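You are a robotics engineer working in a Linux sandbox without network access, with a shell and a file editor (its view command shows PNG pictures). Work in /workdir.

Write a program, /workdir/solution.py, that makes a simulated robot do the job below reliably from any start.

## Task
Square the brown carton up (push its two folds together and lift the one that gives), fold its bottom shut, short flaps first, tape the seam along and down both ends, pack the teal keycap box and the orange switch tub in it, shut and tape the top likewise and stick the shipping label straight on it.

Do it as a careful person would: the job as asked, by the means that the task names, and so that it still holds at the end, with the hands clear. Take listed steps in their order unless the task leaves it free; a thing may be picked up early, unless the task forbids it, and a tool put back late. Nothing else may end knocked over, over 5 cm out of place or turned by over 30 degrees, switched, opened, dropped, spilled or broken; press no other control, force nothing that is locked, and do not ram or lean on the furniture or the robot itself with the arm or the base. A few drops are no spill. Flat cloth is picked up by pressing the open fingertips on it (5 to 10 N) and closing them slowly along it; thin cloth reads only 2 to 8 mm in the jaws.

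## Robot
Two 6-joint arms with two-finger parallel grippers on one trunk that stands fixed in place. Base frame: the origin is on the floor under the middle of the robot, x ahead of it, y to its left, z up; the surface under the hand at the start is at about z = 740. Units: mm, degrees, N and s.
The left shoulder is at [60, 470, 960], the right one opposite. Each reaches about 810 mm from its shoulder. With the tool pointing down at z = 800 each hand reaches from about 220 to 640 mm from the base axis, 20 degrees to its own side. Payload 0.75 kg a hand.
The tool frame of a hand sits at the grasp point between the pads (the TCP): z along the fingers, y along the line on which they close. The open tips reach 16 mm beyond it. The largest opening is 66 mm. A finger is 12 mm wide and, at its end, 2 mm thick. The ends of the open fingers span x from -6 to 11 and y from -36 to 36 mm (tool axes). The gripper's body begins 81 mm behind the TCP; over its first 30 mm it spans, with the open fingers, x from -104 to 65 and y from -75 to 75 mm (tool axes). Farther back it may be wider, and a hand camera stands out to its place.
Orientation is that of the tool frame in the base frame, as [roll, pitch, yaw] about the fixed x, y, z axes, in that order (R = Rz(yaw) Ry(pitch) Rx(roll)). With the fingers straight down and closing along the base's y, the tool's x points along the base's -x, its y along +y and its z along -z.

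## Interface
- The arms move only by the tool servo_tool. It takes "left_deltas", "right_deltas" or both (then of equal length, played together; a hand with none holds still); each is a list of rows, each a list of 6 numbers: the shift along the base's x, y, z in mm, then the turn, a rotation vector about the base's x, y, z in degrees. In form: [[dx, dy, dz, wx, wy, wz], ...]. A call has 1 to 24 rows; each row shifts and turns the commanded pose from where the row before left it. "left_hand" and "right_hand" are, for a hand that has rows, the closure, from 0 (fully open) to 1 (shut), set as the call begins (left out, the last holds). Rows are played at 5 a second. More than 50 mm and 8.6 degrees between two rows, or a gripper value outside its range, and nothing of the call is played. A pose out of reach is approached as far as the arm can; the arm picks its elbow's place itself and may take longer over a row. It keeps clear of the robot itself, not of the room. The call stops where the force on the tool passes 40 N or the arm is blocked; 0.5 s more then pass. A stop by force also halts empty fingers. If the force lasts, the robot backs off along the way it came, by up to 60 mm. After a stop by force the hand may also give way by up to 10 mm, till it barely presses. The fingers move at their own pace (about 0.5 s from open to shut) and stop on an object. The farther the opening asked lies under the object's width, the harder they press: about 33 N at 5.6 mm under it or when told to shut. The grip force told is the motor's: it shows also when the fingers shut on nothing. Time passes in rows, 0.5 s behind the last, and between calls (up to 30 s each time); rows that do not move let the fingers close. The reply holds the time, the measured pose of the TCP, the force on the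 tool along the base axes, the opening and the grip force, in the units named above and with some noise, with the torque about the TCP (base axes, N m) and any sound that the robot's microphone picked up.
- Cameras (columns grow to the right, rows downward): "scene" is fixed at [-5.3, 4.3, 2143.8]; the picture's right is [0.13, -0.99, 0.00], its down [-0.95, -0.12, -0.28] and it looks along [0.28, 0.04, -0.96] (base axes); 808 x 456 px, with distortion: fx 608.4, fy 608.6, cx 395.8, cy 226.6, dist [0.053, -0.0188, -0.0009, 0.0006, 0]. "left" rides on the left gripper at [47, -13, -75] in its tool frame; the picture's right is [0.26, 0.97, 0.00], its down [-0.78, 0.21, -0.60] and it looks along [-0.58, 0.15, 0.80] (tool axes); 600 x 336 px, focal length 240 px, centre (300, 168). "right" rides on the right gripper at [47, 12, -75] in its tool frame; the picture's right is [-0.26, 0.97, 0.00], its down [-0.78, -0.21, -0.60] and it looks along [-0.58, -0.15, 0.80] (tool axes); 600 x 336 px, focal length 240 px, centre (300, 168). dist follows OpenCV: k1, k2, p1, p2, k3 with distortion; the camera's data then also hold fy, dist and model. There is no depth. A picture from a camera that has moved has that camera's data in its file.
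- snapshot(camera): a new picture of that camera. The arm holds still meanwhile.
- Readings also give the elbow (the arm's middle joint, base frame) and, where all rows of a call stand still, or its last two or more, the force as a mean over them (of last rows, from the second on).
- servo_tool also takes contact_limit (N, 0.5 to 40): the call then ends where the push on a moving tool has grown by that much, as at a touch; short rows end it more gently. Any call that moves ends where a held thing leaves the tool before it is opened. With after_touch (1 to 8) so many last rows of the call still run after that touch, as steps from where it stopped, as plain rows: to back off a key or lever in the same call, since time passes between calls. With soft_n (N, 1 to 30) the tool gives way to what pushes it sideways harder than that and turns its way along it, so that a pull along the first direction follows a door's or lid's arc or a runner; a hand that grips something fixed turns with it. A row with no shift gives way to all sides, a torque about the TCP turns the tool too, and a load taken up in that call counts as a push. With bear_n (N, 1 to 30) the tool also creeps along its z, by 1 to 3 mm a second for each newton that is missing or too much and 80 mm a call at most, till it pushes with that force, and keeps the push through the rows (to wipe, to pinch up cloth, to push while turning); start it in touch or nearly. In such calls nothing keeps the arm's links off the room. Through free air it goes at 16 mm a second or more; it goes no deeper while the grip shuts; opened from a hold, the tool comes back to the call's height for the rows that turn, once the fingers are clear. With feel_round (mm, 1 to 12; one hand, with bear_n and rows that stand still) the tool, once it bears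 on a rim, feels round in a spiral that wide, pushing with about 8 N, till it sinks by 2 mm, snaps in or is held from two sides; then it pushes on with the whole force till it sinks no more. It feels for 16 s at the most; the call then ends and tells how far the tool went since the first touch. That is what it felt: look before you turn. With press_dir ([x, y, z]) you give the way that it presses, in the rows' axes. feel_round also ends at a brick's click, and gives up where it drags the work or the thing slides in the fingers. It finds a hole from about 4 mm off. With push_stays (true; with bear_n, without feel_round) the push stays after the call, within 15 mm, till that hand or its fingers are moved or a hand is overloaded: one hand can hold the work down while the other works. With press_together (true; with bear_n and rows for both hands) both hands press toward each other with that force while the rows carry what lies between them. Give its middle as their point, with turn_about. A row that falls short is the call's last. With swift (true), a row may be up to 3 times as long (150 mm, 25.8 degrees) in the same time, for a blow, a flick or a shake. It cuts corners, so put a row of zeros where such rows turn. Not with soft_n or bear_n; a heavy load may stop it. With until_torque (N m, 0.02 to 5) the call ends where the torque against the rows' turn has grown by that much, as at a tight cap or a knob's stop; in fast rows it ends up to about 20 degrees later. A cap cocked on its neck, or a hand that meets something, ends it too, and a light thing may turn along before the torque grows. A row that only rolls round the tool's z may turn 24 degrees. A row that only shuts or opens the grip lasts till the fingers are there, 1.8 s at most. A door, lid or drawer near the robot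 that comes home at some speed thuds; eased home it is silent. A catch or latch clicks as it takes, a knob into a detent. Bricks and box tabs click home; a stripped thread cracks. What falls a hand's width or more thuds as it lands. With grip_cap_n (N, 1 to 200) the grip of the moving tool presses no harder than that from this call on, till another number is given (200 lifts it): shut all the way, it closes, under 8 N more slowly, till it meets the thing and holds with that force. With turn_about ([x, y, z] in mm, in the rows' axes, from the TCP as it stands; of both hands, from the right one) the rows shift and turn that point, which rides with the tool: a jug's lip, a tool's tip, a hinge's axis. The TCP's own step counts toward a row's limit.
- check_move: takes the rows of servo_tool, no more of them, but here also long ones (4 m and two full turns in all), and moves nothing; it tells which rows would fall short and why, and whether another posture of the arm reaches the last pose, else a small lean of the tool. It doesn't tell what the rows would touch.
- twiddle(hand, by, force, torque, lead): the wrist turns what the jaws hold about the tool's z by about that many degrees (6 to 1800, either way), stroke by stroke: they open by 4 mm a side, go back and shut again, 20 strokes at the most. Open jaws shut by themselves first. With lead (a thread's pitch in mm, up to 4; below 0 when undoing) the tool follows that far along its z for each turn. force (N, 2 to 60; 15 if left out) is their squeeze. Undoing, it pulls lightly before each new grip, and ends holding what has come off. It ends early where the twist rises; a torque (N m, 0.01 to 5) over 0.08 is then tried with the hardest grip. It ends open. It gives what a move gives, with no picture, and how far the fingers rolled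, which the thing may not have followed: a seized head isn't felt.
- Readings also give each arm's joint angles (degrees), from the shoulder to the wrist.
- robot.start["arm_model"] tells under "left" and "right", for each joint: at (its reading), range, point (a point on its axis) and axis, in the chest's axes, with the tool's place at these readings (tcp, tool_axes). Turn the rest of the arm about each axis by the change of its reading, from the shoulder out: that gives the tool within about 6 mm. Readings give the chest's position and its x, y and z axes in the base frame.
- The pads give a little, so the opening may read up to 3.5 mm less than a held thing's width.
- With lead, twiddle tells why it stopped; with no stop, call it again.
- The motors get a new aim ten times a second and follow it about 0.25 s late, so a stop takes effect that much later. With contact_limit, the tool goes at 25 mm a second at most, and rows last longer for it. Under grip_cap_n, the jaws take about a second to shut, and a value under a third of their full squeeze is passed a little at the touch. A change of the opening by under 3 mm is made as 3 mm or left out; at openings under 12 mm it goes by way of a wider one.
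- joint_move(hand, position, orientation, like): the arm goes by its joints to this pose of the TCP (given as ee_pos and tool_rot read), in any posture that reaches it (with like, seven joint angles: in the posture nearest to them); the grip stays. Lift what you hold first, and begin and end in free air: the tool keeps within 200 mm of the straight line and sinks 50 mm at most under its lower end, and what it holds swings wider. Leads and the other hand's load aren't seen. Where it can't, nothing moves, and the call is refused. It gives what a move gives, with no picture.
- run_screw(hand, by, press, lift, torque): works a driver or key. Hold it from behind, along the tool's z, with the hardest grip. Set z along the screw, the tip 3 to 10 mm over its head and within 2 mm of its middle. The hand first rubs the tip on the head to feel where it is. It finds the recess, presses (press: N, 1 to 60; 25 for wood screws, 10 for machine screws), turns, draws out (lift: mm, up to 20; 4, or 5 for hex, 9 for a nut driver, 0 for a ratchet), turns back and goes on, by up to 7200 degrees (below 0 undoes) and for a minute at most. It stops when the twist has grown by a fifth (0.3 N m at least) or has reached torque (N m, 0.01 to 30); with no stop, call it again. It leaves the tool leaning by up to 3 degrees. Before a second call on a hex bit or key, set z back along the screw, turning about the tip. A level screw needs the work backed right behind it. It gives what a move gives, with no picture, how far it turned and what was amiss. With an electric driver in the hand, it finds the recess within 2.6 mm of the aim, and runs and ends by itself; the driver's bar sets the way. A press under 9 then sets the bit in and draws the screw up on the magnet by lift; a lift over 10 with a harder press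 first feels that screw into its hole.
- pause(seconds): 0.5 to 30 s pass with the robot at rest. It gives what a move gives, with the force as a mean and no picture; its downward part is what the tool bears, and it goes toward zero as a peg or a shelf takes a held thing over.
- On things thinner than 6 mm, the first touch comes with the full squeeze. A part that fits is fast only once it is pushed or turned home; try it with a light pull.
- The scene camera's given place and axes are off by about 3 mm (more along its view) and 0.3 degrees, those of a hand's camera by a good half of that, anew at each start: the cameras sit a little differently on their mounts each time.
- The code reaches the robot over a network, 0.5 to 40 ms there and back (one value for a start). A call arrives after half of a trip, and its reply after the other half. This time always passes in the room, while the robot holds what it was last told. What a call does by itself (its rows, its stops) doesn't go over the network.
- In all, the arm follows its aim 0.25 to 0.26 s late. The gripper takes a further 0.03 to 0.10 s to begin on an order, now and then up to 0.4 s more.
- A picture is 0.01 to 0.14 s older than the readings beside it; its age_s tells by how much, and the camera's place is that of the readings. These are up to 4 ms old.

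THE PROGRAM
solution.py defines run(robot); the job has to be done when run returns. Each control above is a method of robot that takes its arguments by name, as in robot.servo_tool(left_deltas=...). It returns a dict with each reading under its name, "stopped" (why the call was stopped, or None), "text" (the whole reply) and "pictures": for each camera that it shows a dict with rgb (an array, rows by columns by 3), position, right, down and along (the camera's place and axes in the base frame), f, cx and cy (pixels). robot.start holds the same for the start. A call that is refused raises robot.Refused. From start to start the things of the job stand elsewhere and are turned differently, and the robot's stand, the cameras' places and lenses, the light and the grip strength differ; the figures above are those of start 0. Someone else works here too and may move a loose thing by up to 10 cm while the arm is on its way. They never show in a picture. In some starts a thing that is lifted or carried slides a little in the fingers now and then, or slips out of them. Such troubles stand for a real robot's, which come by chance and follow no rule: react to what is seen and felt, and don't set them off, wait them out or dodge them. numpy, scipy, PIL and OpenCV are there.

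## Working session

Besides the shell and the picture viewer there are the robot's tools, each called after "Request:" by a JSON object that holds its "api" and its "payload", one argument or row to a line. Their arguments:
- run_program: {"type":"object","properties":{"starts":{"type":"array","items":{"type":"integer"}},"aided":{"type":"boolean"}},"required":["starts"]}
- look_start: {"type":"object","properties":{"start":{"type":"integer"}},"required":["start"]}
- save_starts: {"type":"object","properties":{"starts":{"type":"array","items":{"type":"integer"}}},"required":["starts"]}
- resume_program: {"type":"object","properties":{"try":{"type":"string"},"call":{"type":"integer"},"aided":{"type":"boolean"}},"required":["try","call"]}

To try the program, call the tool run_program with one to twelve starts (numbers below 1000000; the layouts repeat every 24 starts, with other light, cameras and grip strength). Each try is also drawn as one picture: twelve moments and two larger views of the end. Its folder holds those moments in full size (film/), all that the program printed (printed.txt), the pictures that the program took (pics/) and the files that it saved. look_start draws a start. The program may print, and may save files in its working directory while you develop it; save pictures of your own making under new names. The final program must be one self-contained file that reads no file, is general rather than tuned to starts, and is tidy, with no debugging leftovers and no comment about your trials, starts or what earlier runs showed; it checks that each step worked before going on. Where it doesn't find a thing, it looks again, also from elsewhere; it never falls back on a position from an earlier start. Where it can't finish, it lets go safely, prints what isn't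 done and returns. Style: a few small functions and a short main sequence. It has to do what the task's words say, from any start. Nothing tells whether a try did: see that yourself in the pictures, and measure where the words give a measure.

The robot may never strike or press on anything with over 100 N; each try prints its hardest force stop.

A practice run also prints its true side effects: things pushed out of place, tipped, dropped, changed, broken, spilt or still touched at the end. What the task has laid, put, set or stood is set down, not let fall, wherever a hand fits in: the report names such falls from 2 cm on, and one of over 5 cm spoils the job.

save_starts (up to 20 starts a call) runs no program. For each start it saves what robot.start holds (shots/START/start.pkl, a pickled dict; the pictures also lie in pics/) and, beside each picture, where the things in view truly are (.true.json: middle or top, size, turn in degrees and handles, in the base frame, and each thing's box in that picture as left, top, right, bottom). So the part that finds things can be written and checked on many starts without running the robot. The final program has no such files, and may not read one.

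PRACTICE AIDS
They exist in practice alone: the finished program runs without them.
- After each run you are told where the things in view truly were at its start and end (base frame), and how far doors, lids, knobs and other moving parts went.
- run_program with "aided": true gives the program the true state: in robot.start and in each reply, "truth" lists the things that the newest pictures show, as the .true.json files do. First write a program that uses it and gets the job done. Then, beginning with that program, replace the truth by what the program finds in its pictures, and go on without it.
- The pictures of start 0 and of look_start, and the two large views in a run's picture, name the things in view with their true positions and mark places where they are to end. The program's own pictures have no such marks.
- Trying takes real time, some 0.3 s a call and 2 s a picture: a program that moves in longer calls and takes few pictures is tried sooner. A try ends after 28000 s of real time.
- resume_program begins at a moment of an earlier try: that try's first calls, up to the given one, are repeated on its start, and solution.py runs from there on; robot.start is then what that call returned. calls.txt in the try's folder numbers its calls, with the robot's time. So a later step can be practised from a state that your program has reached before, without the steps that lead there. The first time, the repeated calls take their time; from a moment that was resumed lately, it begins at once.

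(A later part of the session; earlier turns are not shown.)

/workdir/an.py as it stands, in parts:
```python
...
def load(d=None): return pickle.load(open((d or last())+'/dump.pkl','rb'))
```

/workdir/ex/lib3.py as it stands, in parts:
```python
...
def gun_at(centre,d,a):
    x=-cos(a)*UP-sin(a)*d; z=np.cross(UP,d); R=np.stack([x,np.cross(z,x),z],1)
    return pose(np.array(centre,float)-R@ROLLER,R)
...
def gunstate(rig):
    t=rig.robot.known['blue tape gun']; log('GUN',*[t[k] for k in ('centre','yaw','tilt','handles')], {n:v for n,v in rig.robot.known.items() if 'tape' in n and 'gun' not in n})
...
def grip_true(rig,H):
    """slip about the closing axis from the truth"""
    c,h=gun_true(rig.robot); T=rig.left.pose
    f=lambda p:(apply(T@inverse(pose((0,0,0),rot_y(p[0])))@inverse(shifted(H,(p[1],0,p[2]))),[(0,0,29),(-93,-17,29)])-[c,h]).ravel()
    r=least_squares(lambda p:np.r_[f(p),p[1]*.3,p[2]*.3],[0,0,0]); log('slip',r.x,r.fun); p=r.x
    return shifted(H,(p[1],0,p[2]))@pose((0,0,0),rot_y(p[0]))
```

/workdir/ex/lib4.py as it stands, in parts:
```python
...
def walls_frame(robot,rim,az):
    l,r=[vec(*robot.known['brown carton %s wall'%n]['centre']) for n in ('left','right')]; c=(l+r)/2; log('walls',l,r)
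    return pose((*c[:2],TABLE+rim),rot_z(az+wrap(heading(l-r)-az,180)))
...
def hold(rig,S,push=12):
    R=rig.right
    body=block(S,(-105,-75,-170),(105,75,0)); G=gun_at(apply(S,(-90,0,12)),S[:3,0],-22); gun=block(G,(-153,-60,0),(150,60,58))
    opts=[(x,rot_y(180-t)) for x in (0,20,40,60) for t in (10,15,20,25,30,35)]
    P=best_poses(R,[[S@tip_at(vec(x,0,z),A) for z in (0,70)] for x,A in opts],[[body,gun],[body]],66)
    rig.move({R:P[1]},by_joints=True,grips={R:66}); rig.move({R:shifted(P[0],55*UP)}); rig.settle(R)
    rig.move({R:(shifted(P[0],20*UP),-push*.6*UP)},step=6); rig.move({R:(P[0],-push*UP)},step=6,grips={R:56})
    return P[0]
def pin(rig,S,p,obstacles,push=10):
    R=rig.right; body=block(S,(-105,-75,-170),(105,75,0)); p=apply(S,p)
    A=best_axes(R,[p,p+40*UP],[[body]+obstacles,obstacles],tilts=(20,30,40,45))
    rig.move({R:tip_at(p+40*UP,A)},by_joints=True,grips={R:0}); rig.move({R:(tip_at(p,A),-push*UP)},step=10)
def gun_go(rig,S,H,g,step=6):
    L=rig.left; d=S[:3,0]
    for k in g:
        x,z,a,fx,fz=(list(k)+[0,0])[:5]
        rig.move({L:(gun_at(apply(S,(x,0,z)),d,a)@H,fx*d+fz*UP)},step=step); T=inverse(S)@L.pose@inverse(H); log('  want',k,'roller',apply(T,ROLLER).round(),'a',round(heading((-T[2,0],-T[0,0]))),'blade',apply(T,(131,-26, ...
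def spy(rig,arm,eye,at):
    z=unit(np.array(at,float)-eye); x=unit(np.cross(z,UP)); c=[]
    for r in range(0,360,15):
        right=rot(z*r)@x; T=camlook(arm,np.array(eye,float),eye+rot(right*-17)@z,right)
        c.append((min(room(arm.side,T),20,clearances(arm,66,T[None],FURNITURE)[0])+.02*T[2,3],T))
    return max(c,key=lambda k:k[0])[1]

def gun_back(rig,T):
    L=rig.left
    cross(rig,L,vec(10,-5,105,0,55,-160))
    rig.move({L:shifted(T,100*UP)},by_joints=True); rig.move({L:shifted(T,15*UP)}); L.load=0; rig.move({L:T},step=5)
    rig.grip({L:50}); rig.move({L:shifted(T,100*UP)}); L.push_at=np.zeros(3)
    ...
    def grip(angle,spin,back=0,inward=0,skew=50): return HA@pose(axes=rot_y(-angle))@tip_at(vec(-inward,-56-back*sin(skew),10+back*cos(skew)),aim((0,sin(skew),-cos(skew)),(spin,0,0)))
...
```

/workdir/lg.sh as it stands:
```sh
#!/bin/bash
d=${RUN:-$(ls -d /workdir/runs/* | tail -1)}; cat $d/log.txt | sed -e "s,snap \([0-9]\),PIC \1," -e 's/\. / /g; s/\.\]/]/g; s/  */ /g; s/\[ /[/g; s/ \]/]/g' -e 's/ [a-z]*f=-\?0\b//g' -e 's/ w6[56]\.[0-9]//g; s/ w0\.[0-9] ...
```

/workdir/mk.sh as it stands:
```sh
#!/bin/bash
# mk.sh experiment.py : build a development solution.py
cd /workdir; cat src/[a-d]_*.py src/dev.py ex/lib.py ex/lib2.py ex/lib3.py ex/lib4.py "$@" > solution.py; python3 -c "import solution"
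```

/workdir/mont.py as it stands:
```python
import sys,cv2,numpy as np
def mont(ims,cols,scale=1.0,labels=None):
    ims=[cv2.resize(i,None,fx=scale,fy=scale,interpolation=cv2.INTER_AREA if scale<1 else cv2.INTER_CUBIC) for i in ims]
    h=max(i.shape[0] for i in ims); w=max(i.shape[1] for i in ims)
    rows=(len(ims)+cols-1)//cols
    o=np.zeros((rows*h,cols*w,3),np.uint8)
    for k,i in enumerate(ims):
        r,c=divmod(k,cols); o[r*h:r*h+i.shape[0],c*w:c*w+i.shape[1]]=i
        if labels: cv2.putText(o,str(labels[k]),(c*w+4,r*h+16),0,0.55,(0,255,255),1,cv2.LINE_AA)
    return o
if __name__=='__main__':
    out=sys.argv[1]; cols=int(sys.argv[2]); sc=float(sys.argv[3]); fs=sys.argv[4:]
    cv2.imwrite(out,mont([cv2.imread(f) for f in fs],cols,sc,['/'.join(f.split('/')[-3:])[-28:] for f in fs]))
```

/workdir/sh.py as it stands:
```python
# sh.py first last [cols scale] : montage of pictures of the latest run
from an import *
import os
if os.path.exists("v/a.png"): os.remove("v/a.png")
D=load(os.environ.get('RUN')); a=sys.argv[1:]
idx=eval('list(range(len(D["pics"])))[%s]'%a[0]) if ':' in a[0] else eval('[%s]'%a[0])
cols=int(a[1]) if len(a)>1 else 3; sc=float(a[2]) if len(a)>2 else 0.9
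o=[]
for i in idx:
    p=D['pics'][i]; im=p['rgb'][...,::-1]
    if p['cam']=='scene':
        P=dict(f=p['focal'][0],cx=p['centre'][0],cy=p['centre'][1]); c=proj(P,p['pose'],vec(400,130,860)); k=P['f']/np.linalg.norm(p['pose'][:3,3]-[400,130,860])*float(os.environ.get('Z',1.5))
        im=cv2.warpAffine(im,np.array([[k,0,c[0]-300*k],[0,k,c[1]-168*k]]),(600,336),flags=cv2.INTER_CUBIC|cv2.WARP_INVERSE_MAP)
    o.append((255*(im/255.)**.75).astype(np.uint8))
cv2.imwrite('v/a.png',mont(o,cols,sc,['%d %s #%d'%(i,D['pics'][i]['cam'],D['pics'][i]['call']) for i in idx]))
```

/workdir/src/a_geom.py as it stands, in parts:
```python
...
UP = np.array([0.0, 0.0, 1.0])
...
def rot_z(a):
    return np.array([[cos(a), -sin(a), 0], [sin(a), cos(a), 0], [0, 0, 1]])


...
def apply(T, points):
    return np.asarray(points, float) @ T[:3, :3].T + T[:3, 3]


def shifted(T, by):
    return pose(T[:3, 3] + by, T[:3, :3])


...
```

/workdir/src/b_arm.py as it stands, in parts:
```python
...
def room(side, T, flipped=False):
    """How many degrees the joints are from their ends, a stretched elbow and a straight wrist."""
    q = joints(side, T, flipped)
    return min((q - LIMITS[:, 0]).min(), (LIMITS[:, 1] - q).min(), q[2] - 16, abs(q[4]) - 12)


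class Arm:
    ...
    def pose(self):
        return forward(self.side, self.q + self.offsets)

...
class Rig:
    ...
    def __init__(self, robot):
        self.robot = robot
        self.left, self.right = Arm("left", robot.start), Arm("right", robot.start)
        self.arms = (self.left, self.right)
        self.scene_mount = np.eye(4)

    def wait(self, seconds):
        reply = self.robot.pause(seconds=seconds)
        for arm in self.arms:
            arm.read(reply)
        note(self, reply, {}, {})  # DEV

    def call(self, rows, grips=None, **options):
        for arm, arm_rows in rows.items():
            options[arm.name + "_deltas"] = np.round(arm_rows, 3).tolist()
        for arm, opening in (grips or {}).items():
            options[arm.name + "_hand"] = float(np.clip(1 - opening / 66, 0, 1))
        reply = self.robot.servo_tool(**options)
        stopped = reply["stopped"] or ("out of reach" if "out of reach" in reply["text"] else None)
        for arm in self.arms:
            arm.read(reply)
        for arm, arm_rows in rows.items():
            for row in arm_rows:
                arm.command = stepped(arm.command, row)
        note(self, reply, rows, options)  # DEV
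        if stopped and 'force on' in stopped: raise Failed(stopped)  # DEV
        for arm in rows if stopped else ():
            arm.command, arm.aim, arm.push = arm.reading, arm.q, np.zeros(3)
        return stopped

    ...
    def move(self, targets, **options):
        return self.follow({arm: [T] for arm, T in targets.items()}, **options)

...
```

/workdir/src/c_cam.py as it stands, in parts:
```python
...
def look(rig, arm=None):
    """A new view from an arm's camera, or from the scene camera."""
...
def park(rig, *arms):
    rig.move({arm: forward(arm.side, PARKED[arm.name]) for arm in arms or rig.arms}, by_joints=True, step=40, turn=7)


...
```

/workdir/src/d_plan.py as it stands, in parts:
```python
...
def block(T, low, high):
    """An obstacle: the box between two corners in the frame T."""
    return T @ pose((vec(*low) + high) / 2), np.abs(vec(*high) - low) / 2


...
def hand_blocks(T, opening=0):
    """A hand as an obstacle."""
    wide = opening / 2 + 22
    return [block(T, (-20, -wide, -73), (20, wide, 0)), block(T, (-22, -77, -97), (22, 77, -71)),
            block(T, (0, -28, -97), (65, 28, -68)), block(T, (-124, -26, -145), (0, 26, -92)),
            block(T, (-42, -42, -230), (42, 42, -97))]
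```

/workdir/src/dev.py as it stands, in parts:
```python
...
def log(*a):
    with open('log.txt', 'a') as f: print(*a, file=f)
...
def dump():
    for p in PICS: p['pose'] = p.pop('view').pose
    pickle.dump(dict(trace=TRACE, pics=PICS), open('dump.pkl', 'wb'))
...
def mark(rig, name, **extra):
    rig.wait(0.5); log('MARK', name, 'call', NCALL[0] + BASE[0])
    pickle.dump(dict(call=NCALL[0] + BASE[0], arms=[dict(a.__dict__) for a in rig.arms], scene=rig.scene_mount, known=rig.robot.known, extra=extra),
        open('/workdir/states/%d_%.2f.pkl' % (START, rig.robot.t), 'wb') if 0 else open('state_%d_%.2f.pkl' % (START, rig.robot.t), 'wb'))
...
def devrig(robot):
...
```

Request:
{"api": "resume_program", "payload": {
  "try": "056_start9",
  "call": 454,
  "aided": true
}}

```text
start 9: the program ran to its end; ended at 802 s after 26 calls; force stops 0; side effects: parcel gun is still touched; picture: runs/061_start9/film.png
truly, at the start (base frame, mm): teal keycap box middle [364.0, -174.0, 756.0], turned 49.0 degrees; brown carton inside top [472.0, 248.0, 818.0], turned -95.0 degrees; orange switch tub middle [513.0, -202.0, 771.0], turned -179.0 degrees; shipping label middle [604.0, -105.0, 815.0], turned -90.0 degrees; brown carton right bottom flap middle [417.0, 72.0, 744.0], turned to -0.0 degrees (shut 90.0, open 0.0); brown carton back bottom flap middle [415.0, 103.0, 751.0], turned to 0.0 degrees (shut 90.0, open 0.0); brown carton front bottom flap middle [428.0, 252.0, 742.0], turned to 0.0 degrees (shut 90.0, open 0.0); brown carton left bottom flap middle [434.0, 282.0, 748.0], turned to 0.0 degrees (shut 90.0, open 0.0); brown carton back wall middle [499.0, 96.0, 751.0], turned to 178.0 degrees (shut 90.0, open 0.0); label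 feeder middle [637.0, -105.0, 777.0], turned -90.0 degrees; brown carton left wall middle [514.0, 275.0, 748.0], turned to 2.0 degrees (shut 90.0, open 0.0); brown carton back top flap middle [583.0, 89.0, 751.0], turned to 0.0 degrees (shut 90.0, open 0.0); brown carton front top flap middle [595.0, 238.0, 742.0], turned to 0.0 degrees (shut 90.0, open 0.0); brown carton left top flap middle [593.0, 269.0, 748.0], turned to 0.0 degrees (shut 90.0, open 0.0)
truly, at the end (base frame, mm): brown carton middle [365.0, 84.0, 787.0], turned 22.0 degrees; orange switch tub middle [379.0, 56.0, 774.0], turned -53.0 degrees; shipping label middle [604.0, -105.0, 815.0], turned -90.0 degrees; blue tape gun middle [181.0, -75.0, 927.0], turned -25.0 degrees; brown carton left top flap middle [331.0, -10.0, 833.0], turned to 88.2 degrees (shut 90.0, open 0.0); brown carton left wall middle [296.0, -27.0, 790.0], turned to 88.3 degrees (shut 90.0, open 0.0); brown carton front top flap middle [375.0, 59.0, 859.0], turned to 48.3 degrees (shut 90.0, open 0.0); brown carton back top flap middle [415.0, -30.0, 863.0], turned to 46.1 degrees (shut 90.0, open 0.0); sticker roll middle [416.0, -500.0, 752.0], turned 90.0 degrees; brown carton back wall middle [426.0, -57.0, 792.0], turned to 91.7 degrees (shut 90.0, open 0.0); brown carton right top flap middle [459.0, 39.0, 833.0], turned to 88.1 degrees (shut 90.0, open 0.0); brown carton right bottom flap middle [460.0, 37.0, 748.0], turned to 89.6 degrees (shut 90.0, open 0.0)
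truly, parts that move: brown carton right bottom flap turns from 90 (shut) to 0 (open) degrees: -0 at the start, -0 to 89.6 on the way, 89.6 at the end; brown carton back bottom flap turns from 90 (shut) to 0 (open) degrees: 0 at the start, 0 to 0 on the way, 0 at the end; brown carton front bottom flap turns from 90 (shut) to 0 (open) degrees: 0 at the start, 0 to 0 on the way, 0 at the end; brown carton left bottom flap turns from 90 (shut) to 0 (open) degrees: 0 at the start, 0 to 0 on the way, 0 at the end; brown carton back wall turns from 90 (shut) to 0 (open) degrees: 178 at the start, 91.7 to 178 on the way, 91.7 at the end; brown carton left wall turns from 90 (shut) to 0 (open) degrees: 2 at the start, 2 to 88.3 on the way, 88.3 at the end; brown carton back top flap turns from 90 (shut) to 0 (open) degrees: 0 at the start, 0 to 46.1 on the way, 46.1 at the end; brown carton front top flap turns from 90 (shut) to 0 (open) degrees: 0 at the start, 0 to 48.3 on the way, 48.3 at the end
```

```bash
cd /workdir; W=150 ./lg.sh | grep -v PIC | sed 's/| C.*//' | sed -n '13,32p';  W=100 ./lg.sh | grep -A6 cross | tail -7; W=100 ./lg.sh | tail -1; python3 sh.py 1,3,8,9,10,-1 3 1
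```

```text
slip [8 -4.5 -0] [0.5 -3.8 0 0.8 -4.2 0 -1.4 -0]
#16 n8 l p[465 400 1029] e[-1 1 -2 0 0 0] F[1 0 -7] w21.9 
slip [7.7 -4.4 -0.5] [-0 -5.5 0.5 1.2 -5.1 0.9 -1.3 -0.1]
cross [10 -5 105 -0 55 -160] [60.2 0.1 103.5 20.3 0 -56.2] [75.2 1.6 103.1 26.3 -16.3 -25.4]
#18 n23 l p[299 4 1090] e[-6 0 -4 1 0 -1] F[-4 7 -6] w22.0 
#19 n0 l p[342 -2 1189] e[-7 -4 -5 1 1 -1] F[-4 6 -6] w21.9 
[61.1 0 103.8 21.2 -15 -56.4]
#20 n8 l p[222 -62 1180] e[-5 0 -2 0 1 -1] F[-3 8 -6] w21.9 
[77.8 1.4 104.2 18.9 -17.6 -26.4]
slip [14.2 -1.7 -8.8] [-3 -1.6 0.6 -2.6 -1.4 -0.2 -0.5 -2.6]
#22 n10 l p[187 -75 968] e[1 3 13 -2 0 0] F[0 7 8] w21.9 
slip [14.3 -1.7 -7.6] [-1.5 -1 -0.3 -1.7 -1 -0.4 -0.5 -2.3]
#24 n0 C[365 84 787] y22 t88 ltf=88 lw=88 ftf=48 btf=46 rtf=88 rbf=89 
MARK gun call 478
#26 n1 r p[275 -571 1003] e[-3 0 -3 -1 0 0] F[1 -1 -1] 
[44.1 65.2 11.4 40 130.6 -170]
FAILED the right arm does not reach [382 -22 971]
cross [10 -5 105 -0 55 -160] [60.2 0.1 103.5 20.3 0 -56.2] [75.2 1.6 103.1 26.3 -16.3 -25.4]
#18 n23 l p[299 4 1090] e[-6 0 -4 1 0 -1] F[-4 7 -6] w22.0 | C[365 84 787] y22 t88 ftf=48 btf=46 ltf
#19 n0 l p[342 -2 1189] e[-7 -4 -5 1 1 -1] F[-4 6 -6] w21.9 | C[365 84 787] y22 t88 btf=46 ftf=48 lt
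[61.1 0 103.8 21.2 -15 -56.4]
#20 n8 l p[222 -62 1180] e[-5 0 -2 0 1 -1] F[-3 8 -6] w21.9 | C[365 84 787] y22 t88 ltf=88 btf=46 ft
[77.8 1.4 104.2 18.9 -17.6 -26.4]
#21 PIC 6 scene C[365 84 787] y22 t88 ltf=88 btf=46 ftf=48 lw=88 rtf=88 
FAILED the right arm does not reach [382 -22 971]Traceback (most recent call last):
  File "/workdir/sh.py", line 10, in <module>
    p=D['pics'][i]; im=p['rgb'][...,::-1]
      ~~~~~~~~~^^^
IndexError: list index out of range
```

View /workdir/v/a.png

```text
The path /workdir/v/a.png does not exist. Please provide a valid path.
```

```bash
cd /workdir; cat > ex/e22.py <<'E'
def main(robot):
    rig=devrig(robot); L,R=rig.arms; look(rig); S,H,G0=X['S'],X['H'],X['G0']
    look(rig,L); rig.grip({R:66})
    for eye in ((-20,-190,150),(-130,-230,140)):
        T=spy(rig,R,apply(S,eye),apply(S,(-150,0,40)))
        if room(-1,T)>0: rig.move({R:T},by_joints=True); rig.wait(.5); look(rig,R)
    park(rig,R); P=hold(rig,S,20)
    S=walls_frame(robot,98,27)
    gun_go(rig,S,H,[(-125,-42,-15),(-115,-42,-15,4),(-115,-20,-15,4,4),(-115,0,-15,4,4),(-112,12,-20,3,3),(-103,16,-22,4,0),(-85,12,-22,4,-6)]); look(rig); grip_true(rig,H)
    rig.move({R:shifted(P,60*UP)},step=12); rig.move({R:shifted(P,60*UP-170*S[:3,1])})
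    gun_go(rig,S,H,[(-40,12,-15,1,-10),(20,12,0,1,-10),(80,12,0,1,-10)],step=10); look(rig); grip_true(rig,H); look(rig,L)
    G=gun_at(apply(S,(80,0,12)),S[:3,0],0); pin(rig,S,(-50,-45,0),[block(G,(-153,-60,0),(150,60,58))]+hand_blocks(G@H))
    gun_go(rig,S,H,[(100,12,15,1,-8),(118,13,35,1,-3),(130,0,55),(130,-42,60),(120,-42,60,-3),(119,-50,58,-3)]+[(119,-50,a,-3,0) for a in (42,36,30)]+[(150,-50,35),(160,90,10)]); look(rig)
    rig.move({R:shifted(R.pose,60*UP)}); park(rig,R)
    gun_back(rig,G0); look(rig); gunstate(rig); park(rig); look(rig); mark(rig,'top taped')
E
./mk.sh ex/e22.py; cp runs/061_start9/dump.pkl /tmp/d61.pkl;  python3 sh.py 1,3 2 1; cp v/a.png v/b.png
```

```text
(no output)
```

Request:
{"api": "resume_program", "payload": {
  "try": "061_start9",
  "call": 478,
  "aided": true
}}

```text
start 9: the program ran to its end; ended at 917 s after 64 calls; force stops 0; side effects: none; picture: runs/062_start9/film.png
truly, at the start (base frame, mm): teal keycap box middle [364.0, -174.0, 756.0], turned 49.0 degrees; brown carton inside top [472.0, 248.0, 818.0], turned -95.0 degrees; orange switch tub middle [513.0, -202.0, 771.0], turned -179.0 degrees; shipping label middle [604.0, -105.0, 815.0], turned -90.0 degrees; brown carton right bottom flap middle [417.0, 72.0, 744.0], turned to -0.0 degrees (shut 90.0, open 0.0); brown carton back bottom flap middle [415.0, 103.0, 751.0], turned to 0.0 degrees (shut 90.0, open 0.0); brown carton front bottom flap middle [428.0, 252.0, 742.0], turned to 0.0 degrees (shut 90.0, open 0.0); brown carton left bottom flap middle [434.0, 282.0, 748.0], turned to 0.0 degrees (shut 90.0, open 0.0); brown carton back wall middle [499.0, 96.0, 751.0], turned to 178.0 degrees (shut 90.0, open 0.0); label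 feeder middle [637.0, -105.0, 777.0], turned -90.0 degrees; brown carton left wall middle [514.0, 275.0, 748.0], turned to 2.0 degrees (shut 90.0, open 0.0); brown carton back top flap middle [583.0, 89.0, 751.0], turned to 0.0 degrees (shut 90.0, open 0.0); brown carton front top flap middle [595.0, 238.0, 742.0], turned to 0.0 degrees (shut 90.0, open 0.0); brown carton left top flap middle [593.0, 269.0, 748.0], turned to 0.0 degrees (shut 90.0, open 0.0)
truly, at the end (base frame, mm): orange switch tub middle [374.0, 57.0, 774.0], turned -51.0 degrees; shipping label middle [604.0, -105.0, 815.0], turned -90.0 degrees; sticker roll middle [416.0, -500.0, 752.0], turned 90.0 degrees; blue tape gun middle [477.0, 503.0, 769.0], turned 12.0 degrees; brown carton front top flap middle [370.0, 59.0, 857.0], turned to 52.9 degrees (shut 90.0, open 0.0); teal t-shirt middle [600.0, -755.0, 742.0], its own corners (two of the hem, then the upper outer ends) [[331.0, -586.0, 742.0], [350.0, -950.0, 743.0], [741.0, -1022.0, 743.0], [712.0, -474.0, 743.0]], the middle of its top edge [824.0, -743.0, 742.0], 100% lying open
truly, parts that move: brown carton right bottom flap turns from 90 (shut) to 0 (open) degrees: -0 at the start, -0 to 89.6 on the way, 89.6 at the end; brown carton back bottom flap turns from 90 (shut) to 0 (open) degrees: 0 at the start, 0 to 0 on the way, 0 at the end; brown carton front bottom flap turns from 90 (shut) to 0 (open) degrees: 0 at the start, 0 to 0 on the way, 0 at the end; brown carton left bottom flap turns from 90 (shut) to 0 (open) degrees: 0 at the start, 0 to 0 on the way, 0 at the end; brown carton back wall turns from 90 (shut) to 0 (open) degrees: 178 at the start, 91.7 to 178 on the way, 91.7 at the end; brown carton left wall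 turns from 90 (shut) to 0 (open) degrees: 2 at the start, 2 to 88.3 on the way, 88.3 at the end; brown carton back top flap turns from 90 (shut) to 0 (open) degrees: 0 at the start, 0 to 90.3 on the way, 52.9 at the end; brown carton front top flap turns from 90 (shut) to 0 (open) degrees: 0 at the start, 0 to 90.3 on the way, 52.9 at the end
```

```bash
cd /workdir; W=120 ./lg.sh | grep  'slip\|heard\|MARK\|FAIL\|GUN' | sed 's/ C\[.*//'; python3 sh.py 1,2,3,6,-1 3 1; python3 -c "
import cv2,numpy as np
a=cv2.imread('v/a.png');b=cv2.imread('v/b.png');a[336:,1200:]=b[:,600:];cv2.imwrite('v/a.png',a)"
```

```text
slip [-4.1 -1.3 -1.3] [-1.4 -0.8 -0.1 -2.5 -1.1 -1.4 -0.4 -0.4]
slip [-4 -1.3 0] [-1.7 -0.7 0.4 -1.3 -0.5 -0.2 -0.4 0]
GUN [477.0, 503.0, 769.0] 12.0 0 [[389.0, 468.0, 769.0]] {}
MARK top taped call 542
```

View /workdir/v/a.png

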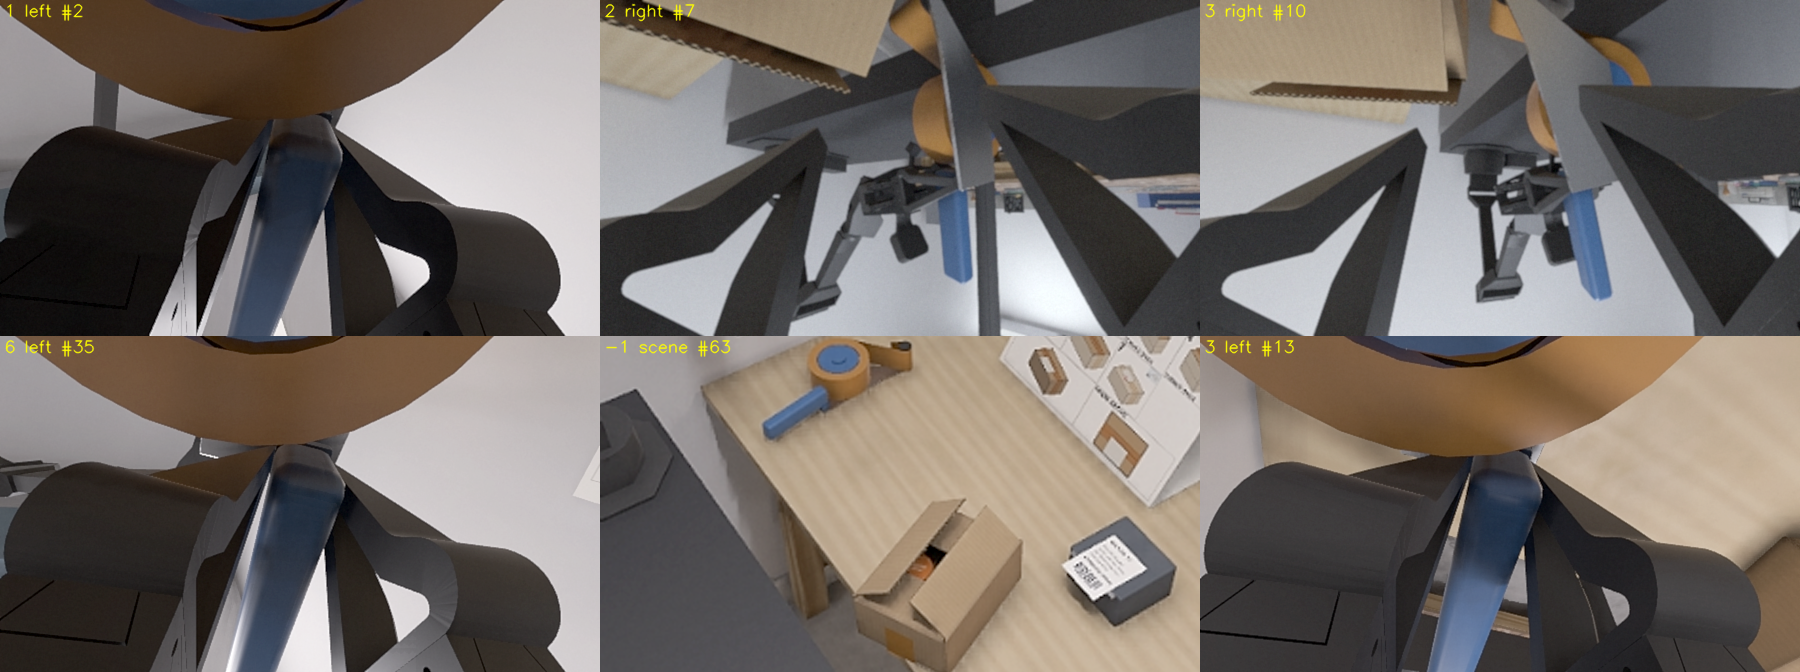

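```bash
cd /workdir; W=130 ./lg.sh | grep -v PIC | sed -n '9,42p' | sed 's/ [lr][twb].*//'; Z=0.7 python3 sh.py 0,4,5 3 1
```

```text
#15 n1 r p[394 11 907] e[-1 -2 -2 0 0 0] F[3 5 2] | C[365 84 787] y22 t88 btf=46 ftf=48
#16 n1 r p[394 13 913] e[-1 0 4 0 0 0] F[-8 -13 -1] | C[365 84 787] y22 t88 btf=46 ftf=48
#17 n1 r p[394 14 907] e[0 1 -2 0 0 0] F[0 1 3] | C[365 84 787] y22 t88 btf=46 ftf=48
#18 n1 r p[396 12 907] e[1 -1 -2 0 0 0] F[4 9 -2] | C[365 84 787] y22 t88 btf=46 ftf=48
#19 n6 r p[396 14 876] e[1 1 2 0 0 0] F[1 3 8] | C[365 84 787] y22 t88 btf=63 ftf=61
#20 n4 r p[397 13 854] e[2 0 -1 0 0 0] F[2 4 13] w54.7 | C[365 83 788] y22 t89 ftf=89 btf=90
walls [296 -27 790] [494 53 790]
#21 n6 l p[207 -76 960] e[-3 0 0 0 0 0] F[0 1 -9] w21.9 | C[365 83 788] y22 t89 ftf=89 btf=90
 want (-125, -42, -15) roller [-129 2 -42] a -15 blade [-156 2 -38]
#22 n2 l p[214 -74 960] e[-6 -1 0 0 0 -1] F[-4 -11 -8] w21.9 | C[365 83 789] y22 t89 ftf=89 btf=90
 want (-115, -42, -15, 4) roller [-121 1 -41] a -15 blade [-148 1 -37]
#23 n4 l p[216 -72 986] e[-4 1 5 1 -1 -1] F[-5 0 -10] w22.2 | C[365 83 789] y22 t89 ftf=89 btf=90
 want (-115, -20, -15, 4, 4) roller [-115 1 -14] a -16 blade [-142 2 -10]
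#24 n4 l p[230 -68 1011] e[10 5 9 0 -3 0] F[-1 1 -10] w21.7 | C[365 83 789] y22 t90 ftf=90 btf=90
 want (-115, 0, -15, 4, 4) roller [-97 -1 13] a -18 blade [-124 -1 16]
#25 n2 l p[216 -72 1014] e[6 5 8 0 -2 0] F[0 3 -8] w21.9 | C[365 83 789] y22 t90 ftf=90 btf=90
 want (-112, 12, -20, 3, 3) roller [-99 1 23] a -22 blade [-126 1 24]
#26 n1 l p[222 -70 1015] e[9 5 8 0 -1 1] F[0 1 -6] w21.9 | C[365 83 789] y22 t90 ftf=90 btf=90
 want (-103, 16, -22, 4, 0) roller [-90 2 26] a -23 blade [-117 1 26]
#27 n3 l p[241 -60 1005] e[11 8 2 0 1 1] F[-1 -2 -1] w21.9 | C[365 83 789] y22 t90 ftf=90 btf=90
 want (-85, 12, -22, 4, -6) roller [-75 7 13] a -21 blade [-103 6 14]
slip [-4.1 -1.3 -1.3] [-1.4 -0.8 -0.1 -2.5 -1.1 -1.4 -0.4 -0.4]
#29 n6 r p[399 13 916] e[5 0 1 0 0 0] F[0 0 -4] w55.7 | C[365 82 790] y22 t90 ftf=89 btf=89
#30 n7 r p[464 -144 914] e[6 0 0 0 0 0] F[9 6 -1] w55.7 | C[365 82 790] y22 t90 btf=89
#31 n7 l p[287 -42 1015] e[-3 2 1 -1 2 0] F[-4 0 1] w21.9 | C[365 83 788] y22 t89 btf=90
 want (-40, 12, -15, 1, -10) roller [-48 4 10] a -13 blade [-75 3 15]
#32 n11 l p[384 -2 1029] e[-3 3 0 0 2 0] F[-6 6 2] w21.9 | C[366 81 791] y22 t91 btf=88
 want (20, 12, 0, 1, -10) roller [13 5 11] a 2 blade [-12 4 23]
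#33 n7 l p[441 20 1029] e[-2 2 0 0 1 1] F[-8 6 2] w21.9 | C[366 81 792] y22 t92 btf=88
 want (80, 12, 0, 1, -10) roller [74 4 12] a 1 blade [50 3 23]
slip [-4 -1.3 0] [-1.7 -0.7 0.4 -1.3 -0.5 -0.2 -0.4 0]
plan right 19 gap 23 [46 28 97 34 38 -9] [0.0, 0.5, -0.87]
#36 n7 r p[372 -53 894] e[4 2 1 0 0 0] F[6 7 -2] | C[366 81 792] y22 t92 btf=88
#37 n5 r p[369 -54 853] e[1 0 0 0 0 0] F[0 -2 6] | C[366 81 792] y22 t92
```

View /workdir/runs/062_start9/film.png

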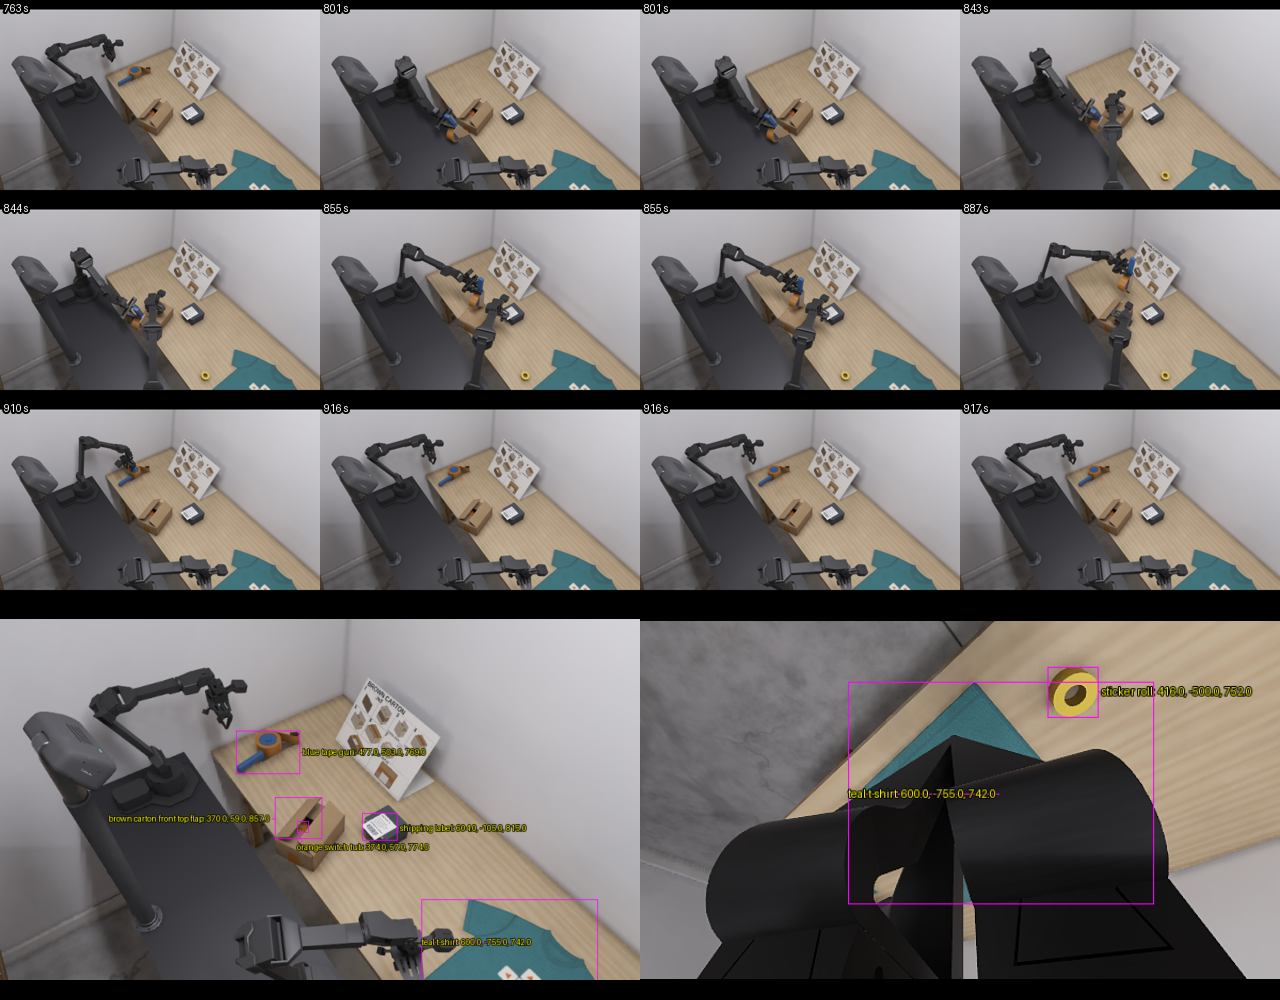

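```bash
cd /workdir; for r in 036 037 038 039 040 041 042; do echo == $r; RUN=runs/${r}_start9 W=230 ./lg.sh | grep -B1 -A1 "heard\|^slip\|^GUN" | grep -v PIC | sed 's/ [lr][twb].*//; s/ C\[.*//' | head -12; done
```

```text
== 036
GUN [482.0, 490.0, 865.0] 10.0 1 [[392.0, 458.0, 868.0]] {}
[85.3 3 115.1 48.3 -38.8 -41.2]
--
GUN [488.0, 355.0, 1030.0] 11.0 19 [[402.0, 321.0, 1008.0]] {}
#27 n4 l p[431 75 1223] e[-3 -2 -6 0 1 -1] F[6 -8 -3] w21.9 |
GUN [441.0, 89.0, 1182.0] 34.0 103 [[395.0, 66.0, 1263.0]] {}
#29 n12 l p[192 -38 1110] e[-4 -1 -5 0 1 -1] F[0 -2 0] w21.9 |
GUN [173.0, -35.0, 1074.0] -93.0 90 [[188.0, -24.0, 1168.0]] {}
slip [1.7 0.1 -8] [-2.3 -2 0.6 -3 -2.2 -0.6 0 -2.4]
#31 n0
== 037
GUN [483.0, 491.0, 867.0] 9.0 1 [[393.0, 459.0, 869.0]] {}
#25 n8 l p[466 396 1027] e[-1 -2 -3 0 0 0] F[1 0 -9] w21.9 |
--
GUN [222.0, -22.0, 1004.0] -26.0 91 [[236.0, -13.0, 1098.0]] {}
slip [1.2 -0.4 -8.6] [-1.9 -1.5 0.5 -1.8 -1.2 -0.5 -0.1 -2.6]
#33 n0
== 038
slip [1.2 -0.4 -8.1] [-2.4 -1.7 0 -2.3 -1.5 0 -0.1 -2.4]
plan right -4 gap -3 [55 48 48 -0 50 0] [0.33, 0.47, -0.82]
--
#14 n5 l p[273 -38 1042] e[0 0 -1 0 0 0] F[-4 8 -3] w21.9 | I[414 42 902] y-156 fbf=55
#15 n2 l p[276 -37 1042] e[-3 -2 -1 1 0 -1] F[-8 4 -4] w21.9 | ['heard: rip'] I[414 42 901] y-155 fbf=55
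GUN [256.0, -30.0, 1006.0] 142.0 89 [[273.0, -24.0, 1099.0]] {}
#17 n6 l p[279 -35 1070] e[-34 -15 -30 0 0 0] F[-4 -2 -11] w22.0 | ['heard: rip'] I[415 42 901] y-155 fbf=55
#18 n6 l p[283 -33 1092] e[-31 -13 -8 1 0 0] F[-3 0 -8] w22.0 | I[415 42 901] y-155 fbf=55
--
GUN [265.0, -24.0, 1057.0] 179.0 89 [[284.0, -18.0, 1149.0]] {}
#21 n0 ['the right forearm leant on something, up to 6 N'] I[416 40 901] y-156
--
== 039
GUN [481.0, 493.0, 867.0] 9.0 1 [[391.0, 461.0, 870.0]] {}
#34 n8 l p[465 400 1028] e[-2 2 -3 0 0 0] F[-2 0 -8] w21.9 |
--
slip [2.3 -0.1 -8.8] [-2.2 -1.6 -0.7 -1.9 -1.2 -0.6 -0 -2.6]
#39 n0
--
#50 n4 l p[215 -89 1023] e[0 2 -4 0 0 0] F[0 0 -10] w21.9 |
#51 n2 l p[215 -87 1025] e[-7 0 -2 0 0 -1] F[-4 -11 -7] w21.9 | ['heard: rip']
GUN [205.0, -76.0, 986.0] 27.0 89 [[199.0, -80.0, 1081.0]] {}
#53 n6 l p[220 -86 1052] e[-14 -4 -21 -2 6 0] F[-3 -2 -10] w22.0 | ['heard: rip']
#54 n6 l p[211 -89 1059] e[-23 -6 -14 0 3 -1] F[-2 -11 -5] w22.2 | ['heard: rip']
#55 n2 l p[214 -86 1057] e[-20 -4 -17 0 5 -2] F[-3 -11 -5] w22.2 |
== 040
 want (-125, -45) roller [-124 3 -49] a -15
#4 n2 l p[215 -87 1026] e[-9 0 -1 0 -1 -1] F[-5 -11 -7] w21.9 | ['heard: rip']
 want (-115, -45, -15, 4) roller [-121 3 -45] a -16
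#5 n5 l p[219 -86 1057] e[-5 1 5 0 -1 -1] F[-5 -2 -10] w22.2 | ['heard: rip']
 want (-115, -20, -15, 4, 4) roller [-116 1 -14] a -16
#6 n4 l p[224 -85 1079] e[0 2 7 0 -2 0] F[-5 -1 -9] w22.4 | ['heard: rip']
 want (-115, 0, -15, 4, 4) roller [-109 -1 9] a -17
--
 want (-103, 16, -22, 4, 0) roller [-79 0 27] a -24
#9 n3 l p[242 -76 1077] e[8 6 3 -1 0 1] F[0 -7 1] w21.9 | ['heard: rip']
 want (-85, 12, -22, 4, -6) roller [-75 1 15] a -22
GUN [236.0, -63.0, 1037.0] 27.0 90 [[220.0, -72.0, 1130.0]] {}
== 041
 want (117, -42, 36, -3, 0) roller [116 -10 3] a 39 blade [103 -8 27]
#13 n4 l p[596 97 1053] e[7 9 31 -4 1 1] F[-2 5 11] w21.9 | ['heard: rip']
 want (117, -42, 42, -3, 0) roller [119 -6 -6] a 45 blade [109 -5 19]
== 042
GUN [584.0, 104.0, 1018.0] -155.0 91 [[664.0, 141.0, 1054.0]] {}
#7 n7 l p[631 109 1033] e[-1 2 2 1 0 0] F[-8 3 -6] w21.9 |
--
GUN [482.0, 55.0, 1065.0] 125.0 87 [[501.0, 58.0, 1158.0]] {}
slip [-2.9 -2.3 0] [-2.2 -1.1 0.2 -3.3 -1.5 0 -0.7 0]
#12 n3 r p[531 7 954] e[-2 2 3 1 0 0] F[-14 -6 2] |
```

View /workdir/v/a.png

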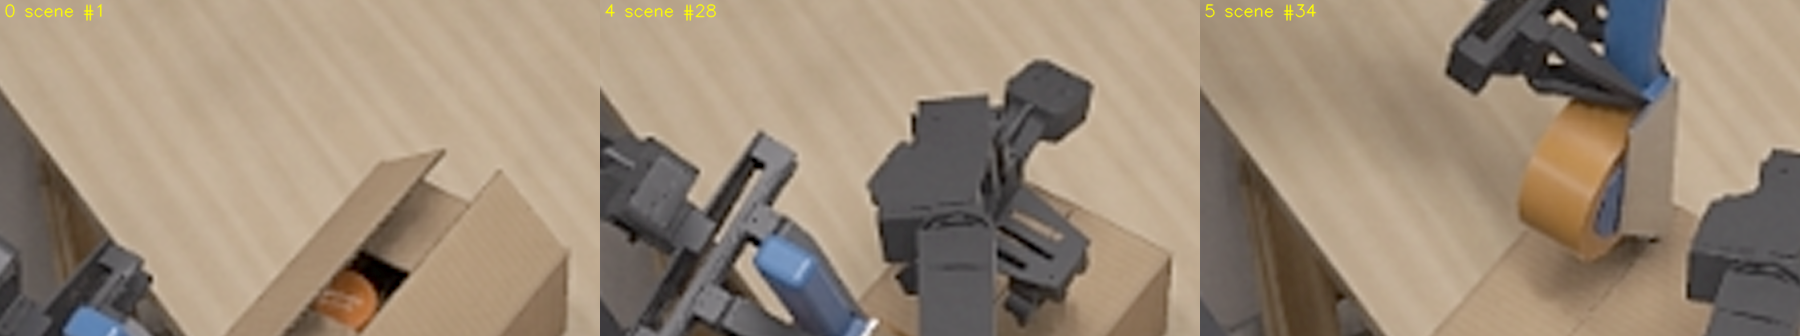

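```bash
cd /workdir; sed -i 's/^        note(self, reply, rows, options)  # DEV/        self.heard += reply["text"].partition("heard:")[2].partition("\\n")[0]\n&/; s/^        self.scene_mount = np.eye(4)/&\n        self.heard = ""/' src/b_arm.py
cat > ex/e22.py <<'E'
def main(robot):
    rig=devrig(robot); L,R=rig.arms; look(rig); S,H,G0=X['S'],X['H'],X['G0']; grip_true(rig,H)
    P=hold(rig,S,20); look(rig); mark(rig,'held',S=S,P=P,H=H,G0=G0)
    S=walls_frame(robot,98,27)
    for yaw in (0,4,-4,8,-8):
        S2=S@pose((-121,0,0),rot_z(yaw))@pose((121,0,0))
        gun_go(rig,S2,H,[(-128,-42,-15)]); look(rig); grip_true(rig,H); gunstate(rig)
        for f in (2,4,6,8,10,12):
            gun_go(rig,S2,H,[(-118,-42,-15,f)])
            if rig.heard: log('CAUGHT',yaw,f); look(rig); return
        look(rig); gunstate(rig)
E
./mk.sh ex/e22.py
```

```text
(no output)
```

Request:
{"api": "resume_program", "payload": {
  "try": "061_start9",
  "call": 478,
  "aided": true
}}

```text
start 9: the program ran to its end; ended at 824 s after 23 calls; force stops 0; side effects: parcel back top is still touched; parcel front top is still touched; parcel gun is still touched; picture: runs/063_start9/film.png
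truly, at the start (base frame, mm): teal keycap box middle [364.0, -174.0, 756.0], turned 49.0 degrees; brown carton inside top [472.0, 248.0, 818.0], turned -95.0 degrees; orange switch tub middle [513.0, -202.0, 771.0], turned -179.0 degrees; shipping label middle [604.0, -105.0, 815.0], turned -90.0 degrees; brown carton right bottom flap middle [417.0, 72.0, 744.0], turned to -0.0 degrees (shut 90.0, open 0.0); brown carton back bottom flap middle [415.0, 103.0, 751.0], turned to 0.0 degrees (shut 90.0, open 0.0); brown carton front bottom flap middle [428.0, 252.0, 742.0], turned to 0.0 degrees (shut 90.0, open 0.0); brown carton left bottom flap middle [434.0, 282.0, 748.0], turned to 0.0 degrees (shut 90.0, open 0.0); brown carton back wall middle [499.0, 96.0, 751.0], turned to 178.0 degrees (shut 90.0, open 0.0); label feeder middle [637.0, -105.0, 777.0], turned -90.0 degrees; brown carton left wall middle [514.0, 275.0, 748.0], turned to 2.0 degrees (shut 90.0, open 0.0); brown carton back top flap middle [583.0, 89.0, 751.0], turned to 0.0 degrees (shut 90.0, open 0.0); brown carton front top flap middle [595.0, 238.0, 742.0], turned to 0.0 degrees (shut 90.0, open 0.0); brown carton left top flap middle [593.0, 269.0, 748.0], turned to 0.0 degrees (shut 90.0, open 0.0)
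truly, at the end (base frame, mm): brown carton middle [365.0, 83.0, 788.0], turned 22.0 degrees; teal keycap box middle [383.0, -15.0, 766.0], turned 21.0 degrees; shipping label middle [604.0, -105.0, 815.0], turned -90.0 degrees; brown carton front top flap middle [379.0, 49.0, 835.0], turned to 88.9 degrees (shut 90.0, open 0.0); brown carton back top flap middle [411.0, -21.0, 836.0], turned to 90.3 degrees (shut 90.0, open 0.0); brown carton left top flap middle [331.0, -11.0, 831.0], turned to 90.0 degrees (shut 90.0, open 0.0); blue tape gun middle [207.0, -65.0, 917.0], turned 33.0 degrees; brown carton right top flap middle [459.0, 39.0, 831.0], turned to 90.0 degrees (shut 90.0, open 0.0); brown carton back wall middle [426.0, -58.0, 791.0], turned to 91.7 degrees (shut 90.0, open 0.0); brown carton left wall middle [296.0, -27.0, 790.0], turned to 88.3 degrees (shut 90.0, open 0.0); brown carton right bottom flap middle [460.0, 37.0, 748.0], turned to 89.6 degrees (shut 90.0, open 0.0); label feeder middle [637.0, -105.0, 777.0], turned -90.0 degrees
truly, parts that move: brown carton right bottom flap turns from 90 (shut) to 0 (open) degrees: -0 at the start, -0 to 89.6 on the way, 89.6 at the end; brown carton back bottom flap turns from 90 (shut) to 0 (open) degrees: 0 at the start, 0 to 0 on the way, 0 at the end; brown carton front bottom flap turns from 90 (shut) to 0 (open) degrees: 0 at the start, 0 to 0 on the way, 0 at the end; brown carton left bottom flap turns from 90 (shut) to 0 (open) degrees: 0 at the start, 0 to 0 on the way, 0 at the end; brown carton back wall turns from 90 (shut) to 0 (open) degrees: 178 at the start, 91.7 to 178 on the way, 91.7 at the end; brown carton left wall turns from 90 (shut) to 0 (open) degrees: 2 at the start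, 2 to 88.3 on the way, 88.3 at the end; brown carton back top flap turns from 90 (shut) to 0 (open) degrees: 0 at the start, 0 to 90.3 on the way, 90.3 at the end; brown carton front top flap turns from 90 (shut) to 0 (open) degrees: 0 at the start, 0 to 88.9 on the way, 88.9 at the end
```

```bash
cd /workdir; W=120 ./lg.sh | grep  'slip\|heard\|MARK\|FAIL\|GUN\|want\|CAU' | sed 's/ C\[.*//; s/blade.*//' | head -40
```

```text
slip [-7.1 0.1 -1.5] [-0.9 -0.4 0 -1.6 -0.8 -0.8 0 -0.4]
MARK held call 487
 want (-128, -42, -15) roller [-132 2 -41] a -15 
slip [-6.3 -0.1 -0.7] [-1.2 -0.5 -0.3 -1.8 -0.7 -0.6 -0 -0.2]
GUN [192.0, -62.0, 923.0] 46.0 84 [[190.0, -74.0, 1017.0]] {}
 want (-118, -42, -15, 2) roller [-122 2 -42] a -15 
 want (-118, -42, -15, 4) roller [-121 3 -43] a -15 
 want (-118, -42, -15, 6) roller [-117 4 -42] a -16 
 want (-118, -42, -15, 8) roller [-110 3 -40] a -16 
 want (-118, -42, -15, 10) roller [-102 4 -40] a -17 
 want (-118, -42, -15, 12) roller [-94 5 -39] a -17 
GUN [218.0, -54.0, 920.0] 64.0 84 [[226.0, -62.0, 1015.0]] {}
 want (-128, -42, -15) roller [-124 2 -40] a -15 
slip [-1.6 -4.1 -1.4] [-2.1 -1.2 -0.1 -2.7 -1.3 -1 -1.2 -0.4]
GUN [204.0, -67.0, 918.0] 34.0 88 [[199.0, -73.0, 1013.0]] {}
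 want (-118, -42, -15, 2) roller [-122 1 -42] a -15 
#22 n1 l p[217 -77 960] e[-3 1 0 0 0 -1] F[-2 -8 -7] w21.9 | ['heard: rip'] ftf=88 btf=90 ltf=90 rtf=90 lw=88 
 want (-118, -42, -15, 4) roller [-121 2 -42] a -15 
CAUGHT 4 4
```

```bash
cd /workdir; cat an.py | head -40; cat boxfit.py | head -5; for r in runs/*; do [ -f $r/dump.pkl ] && python3 - <<E
import pickle
d=pickle.load(open('$r/dump.pkl','rb'))
n=[p['cam'][0] for p in d['pics']]
if 'l' in n or 'r' in n: print('$r'[5:],''.join(n),end='; ')
E
done 2>/dev/null
```

```text
import sys,pickle,glob,cv2,numpy as np
exec(open('/workdir/src/a_geom.py').read())
np.set_printoptions(suppress=True, linewidth=200, precision=1)
from mont import mont
def campose(P):
    u,_,vt=np.linalg.svd(np.stack([P['right'],P['down'],P['along']],1)); return pose(P['position'],u@vt)
def proj(P,T,X):
    c=apply(inverse(T),X); z=np.maximum(c[...,2],1e-3); x=c[...,0]/z; y=c[...,1]/z
    if 'dist' in P:
        k1,k2,p1,p2,k3=P['dist']; r=np.minimum(x*x+y*y,2); g=1+k1*r+k2*r*r+k3*r**3
        x,y=x*g+2*p1*x*y+p2*(r+2*x*x),y*g+p1*(r+2*y*y)+2*p2*x*y
    return np.stack([x*P['f']+P['cx'],y*P.get('fy',P['f'])+P['cy']],-1)
def rect(P,T,F,x0,x1,y0,y1,z,res,grid=10):
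    xs=np.arange(x0,x1,res); ys=np.arange(y1,y0,-res)
    X=np.stack(list(np.meshgrid(xs,ys))+[np.full((len(ys),len(xs)),float(z))],-1)
    uv=proj(P,T,apply(F,X)).astype(np.float32)
    im=cv2.remap(P['rgb'][...,::-1],uv[...,0],uv[...,1],cv2.INTER_CUBIC); im=(255*(im/255.)**.6).astype(np.uint8)
    if grid:
        for x in range(int(np.ceil(x0/grid))*grid,x1,grid):
            for y in range(int(np.ceil(y0/grid))*grid,y1,grid): cv2.circle(im,(int((x-x0)/res),int((y1-y)/res)),1,(0,255,0),-1)
            if x%(2*grid)==0: cv2.putText(im,str(x),(int((x-x0)/res)-8,12),0,.4,(0,0,255))
        for y in range(int(np.ceil(y0/grid))*grid,y1,grid):
            if y%(2*grid)==0: cv2.putText(im,str(y),(0,int((y1-y)/res)+4),0,.4,(0,0,255))
    return im
def last(n=1): return sorted(glob.glob('/workdir/runs/*'))[-n]
def load(d=None): return pickle.load(open((d or last())+'/dump.pkl','rb'))
from kin import *; from lib0 import *
from scipy.optimize import least_squares
import itertools
def corners(t):
    s=np.array(t['size'])/2
006_start13 lllll; 007_start9 slllllllllrrrrrrrrrslrrssrsrsrs; 009_start9 sslrrssrsrsrs; 012_start9 lrrssrsr; 013_start9 lrslrs; 015_start9 sls; 016_start9 rsr; 023_start9 sllsls; 024_start9 srrrrs; 025_start9 srrrrrrs; 029_start9 rrrr; 030_start9 rrrr; 033_start9 ssssrssssss; 038_start9 slsssrrs; 040_start9 ssrrs; 042_start9 srrrr; 044_start9 sslsss; 059_start9 srrrr; 060_start9 slslss; 061_start9 slslssssl; 062_start9 slrrsslsss; 
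```

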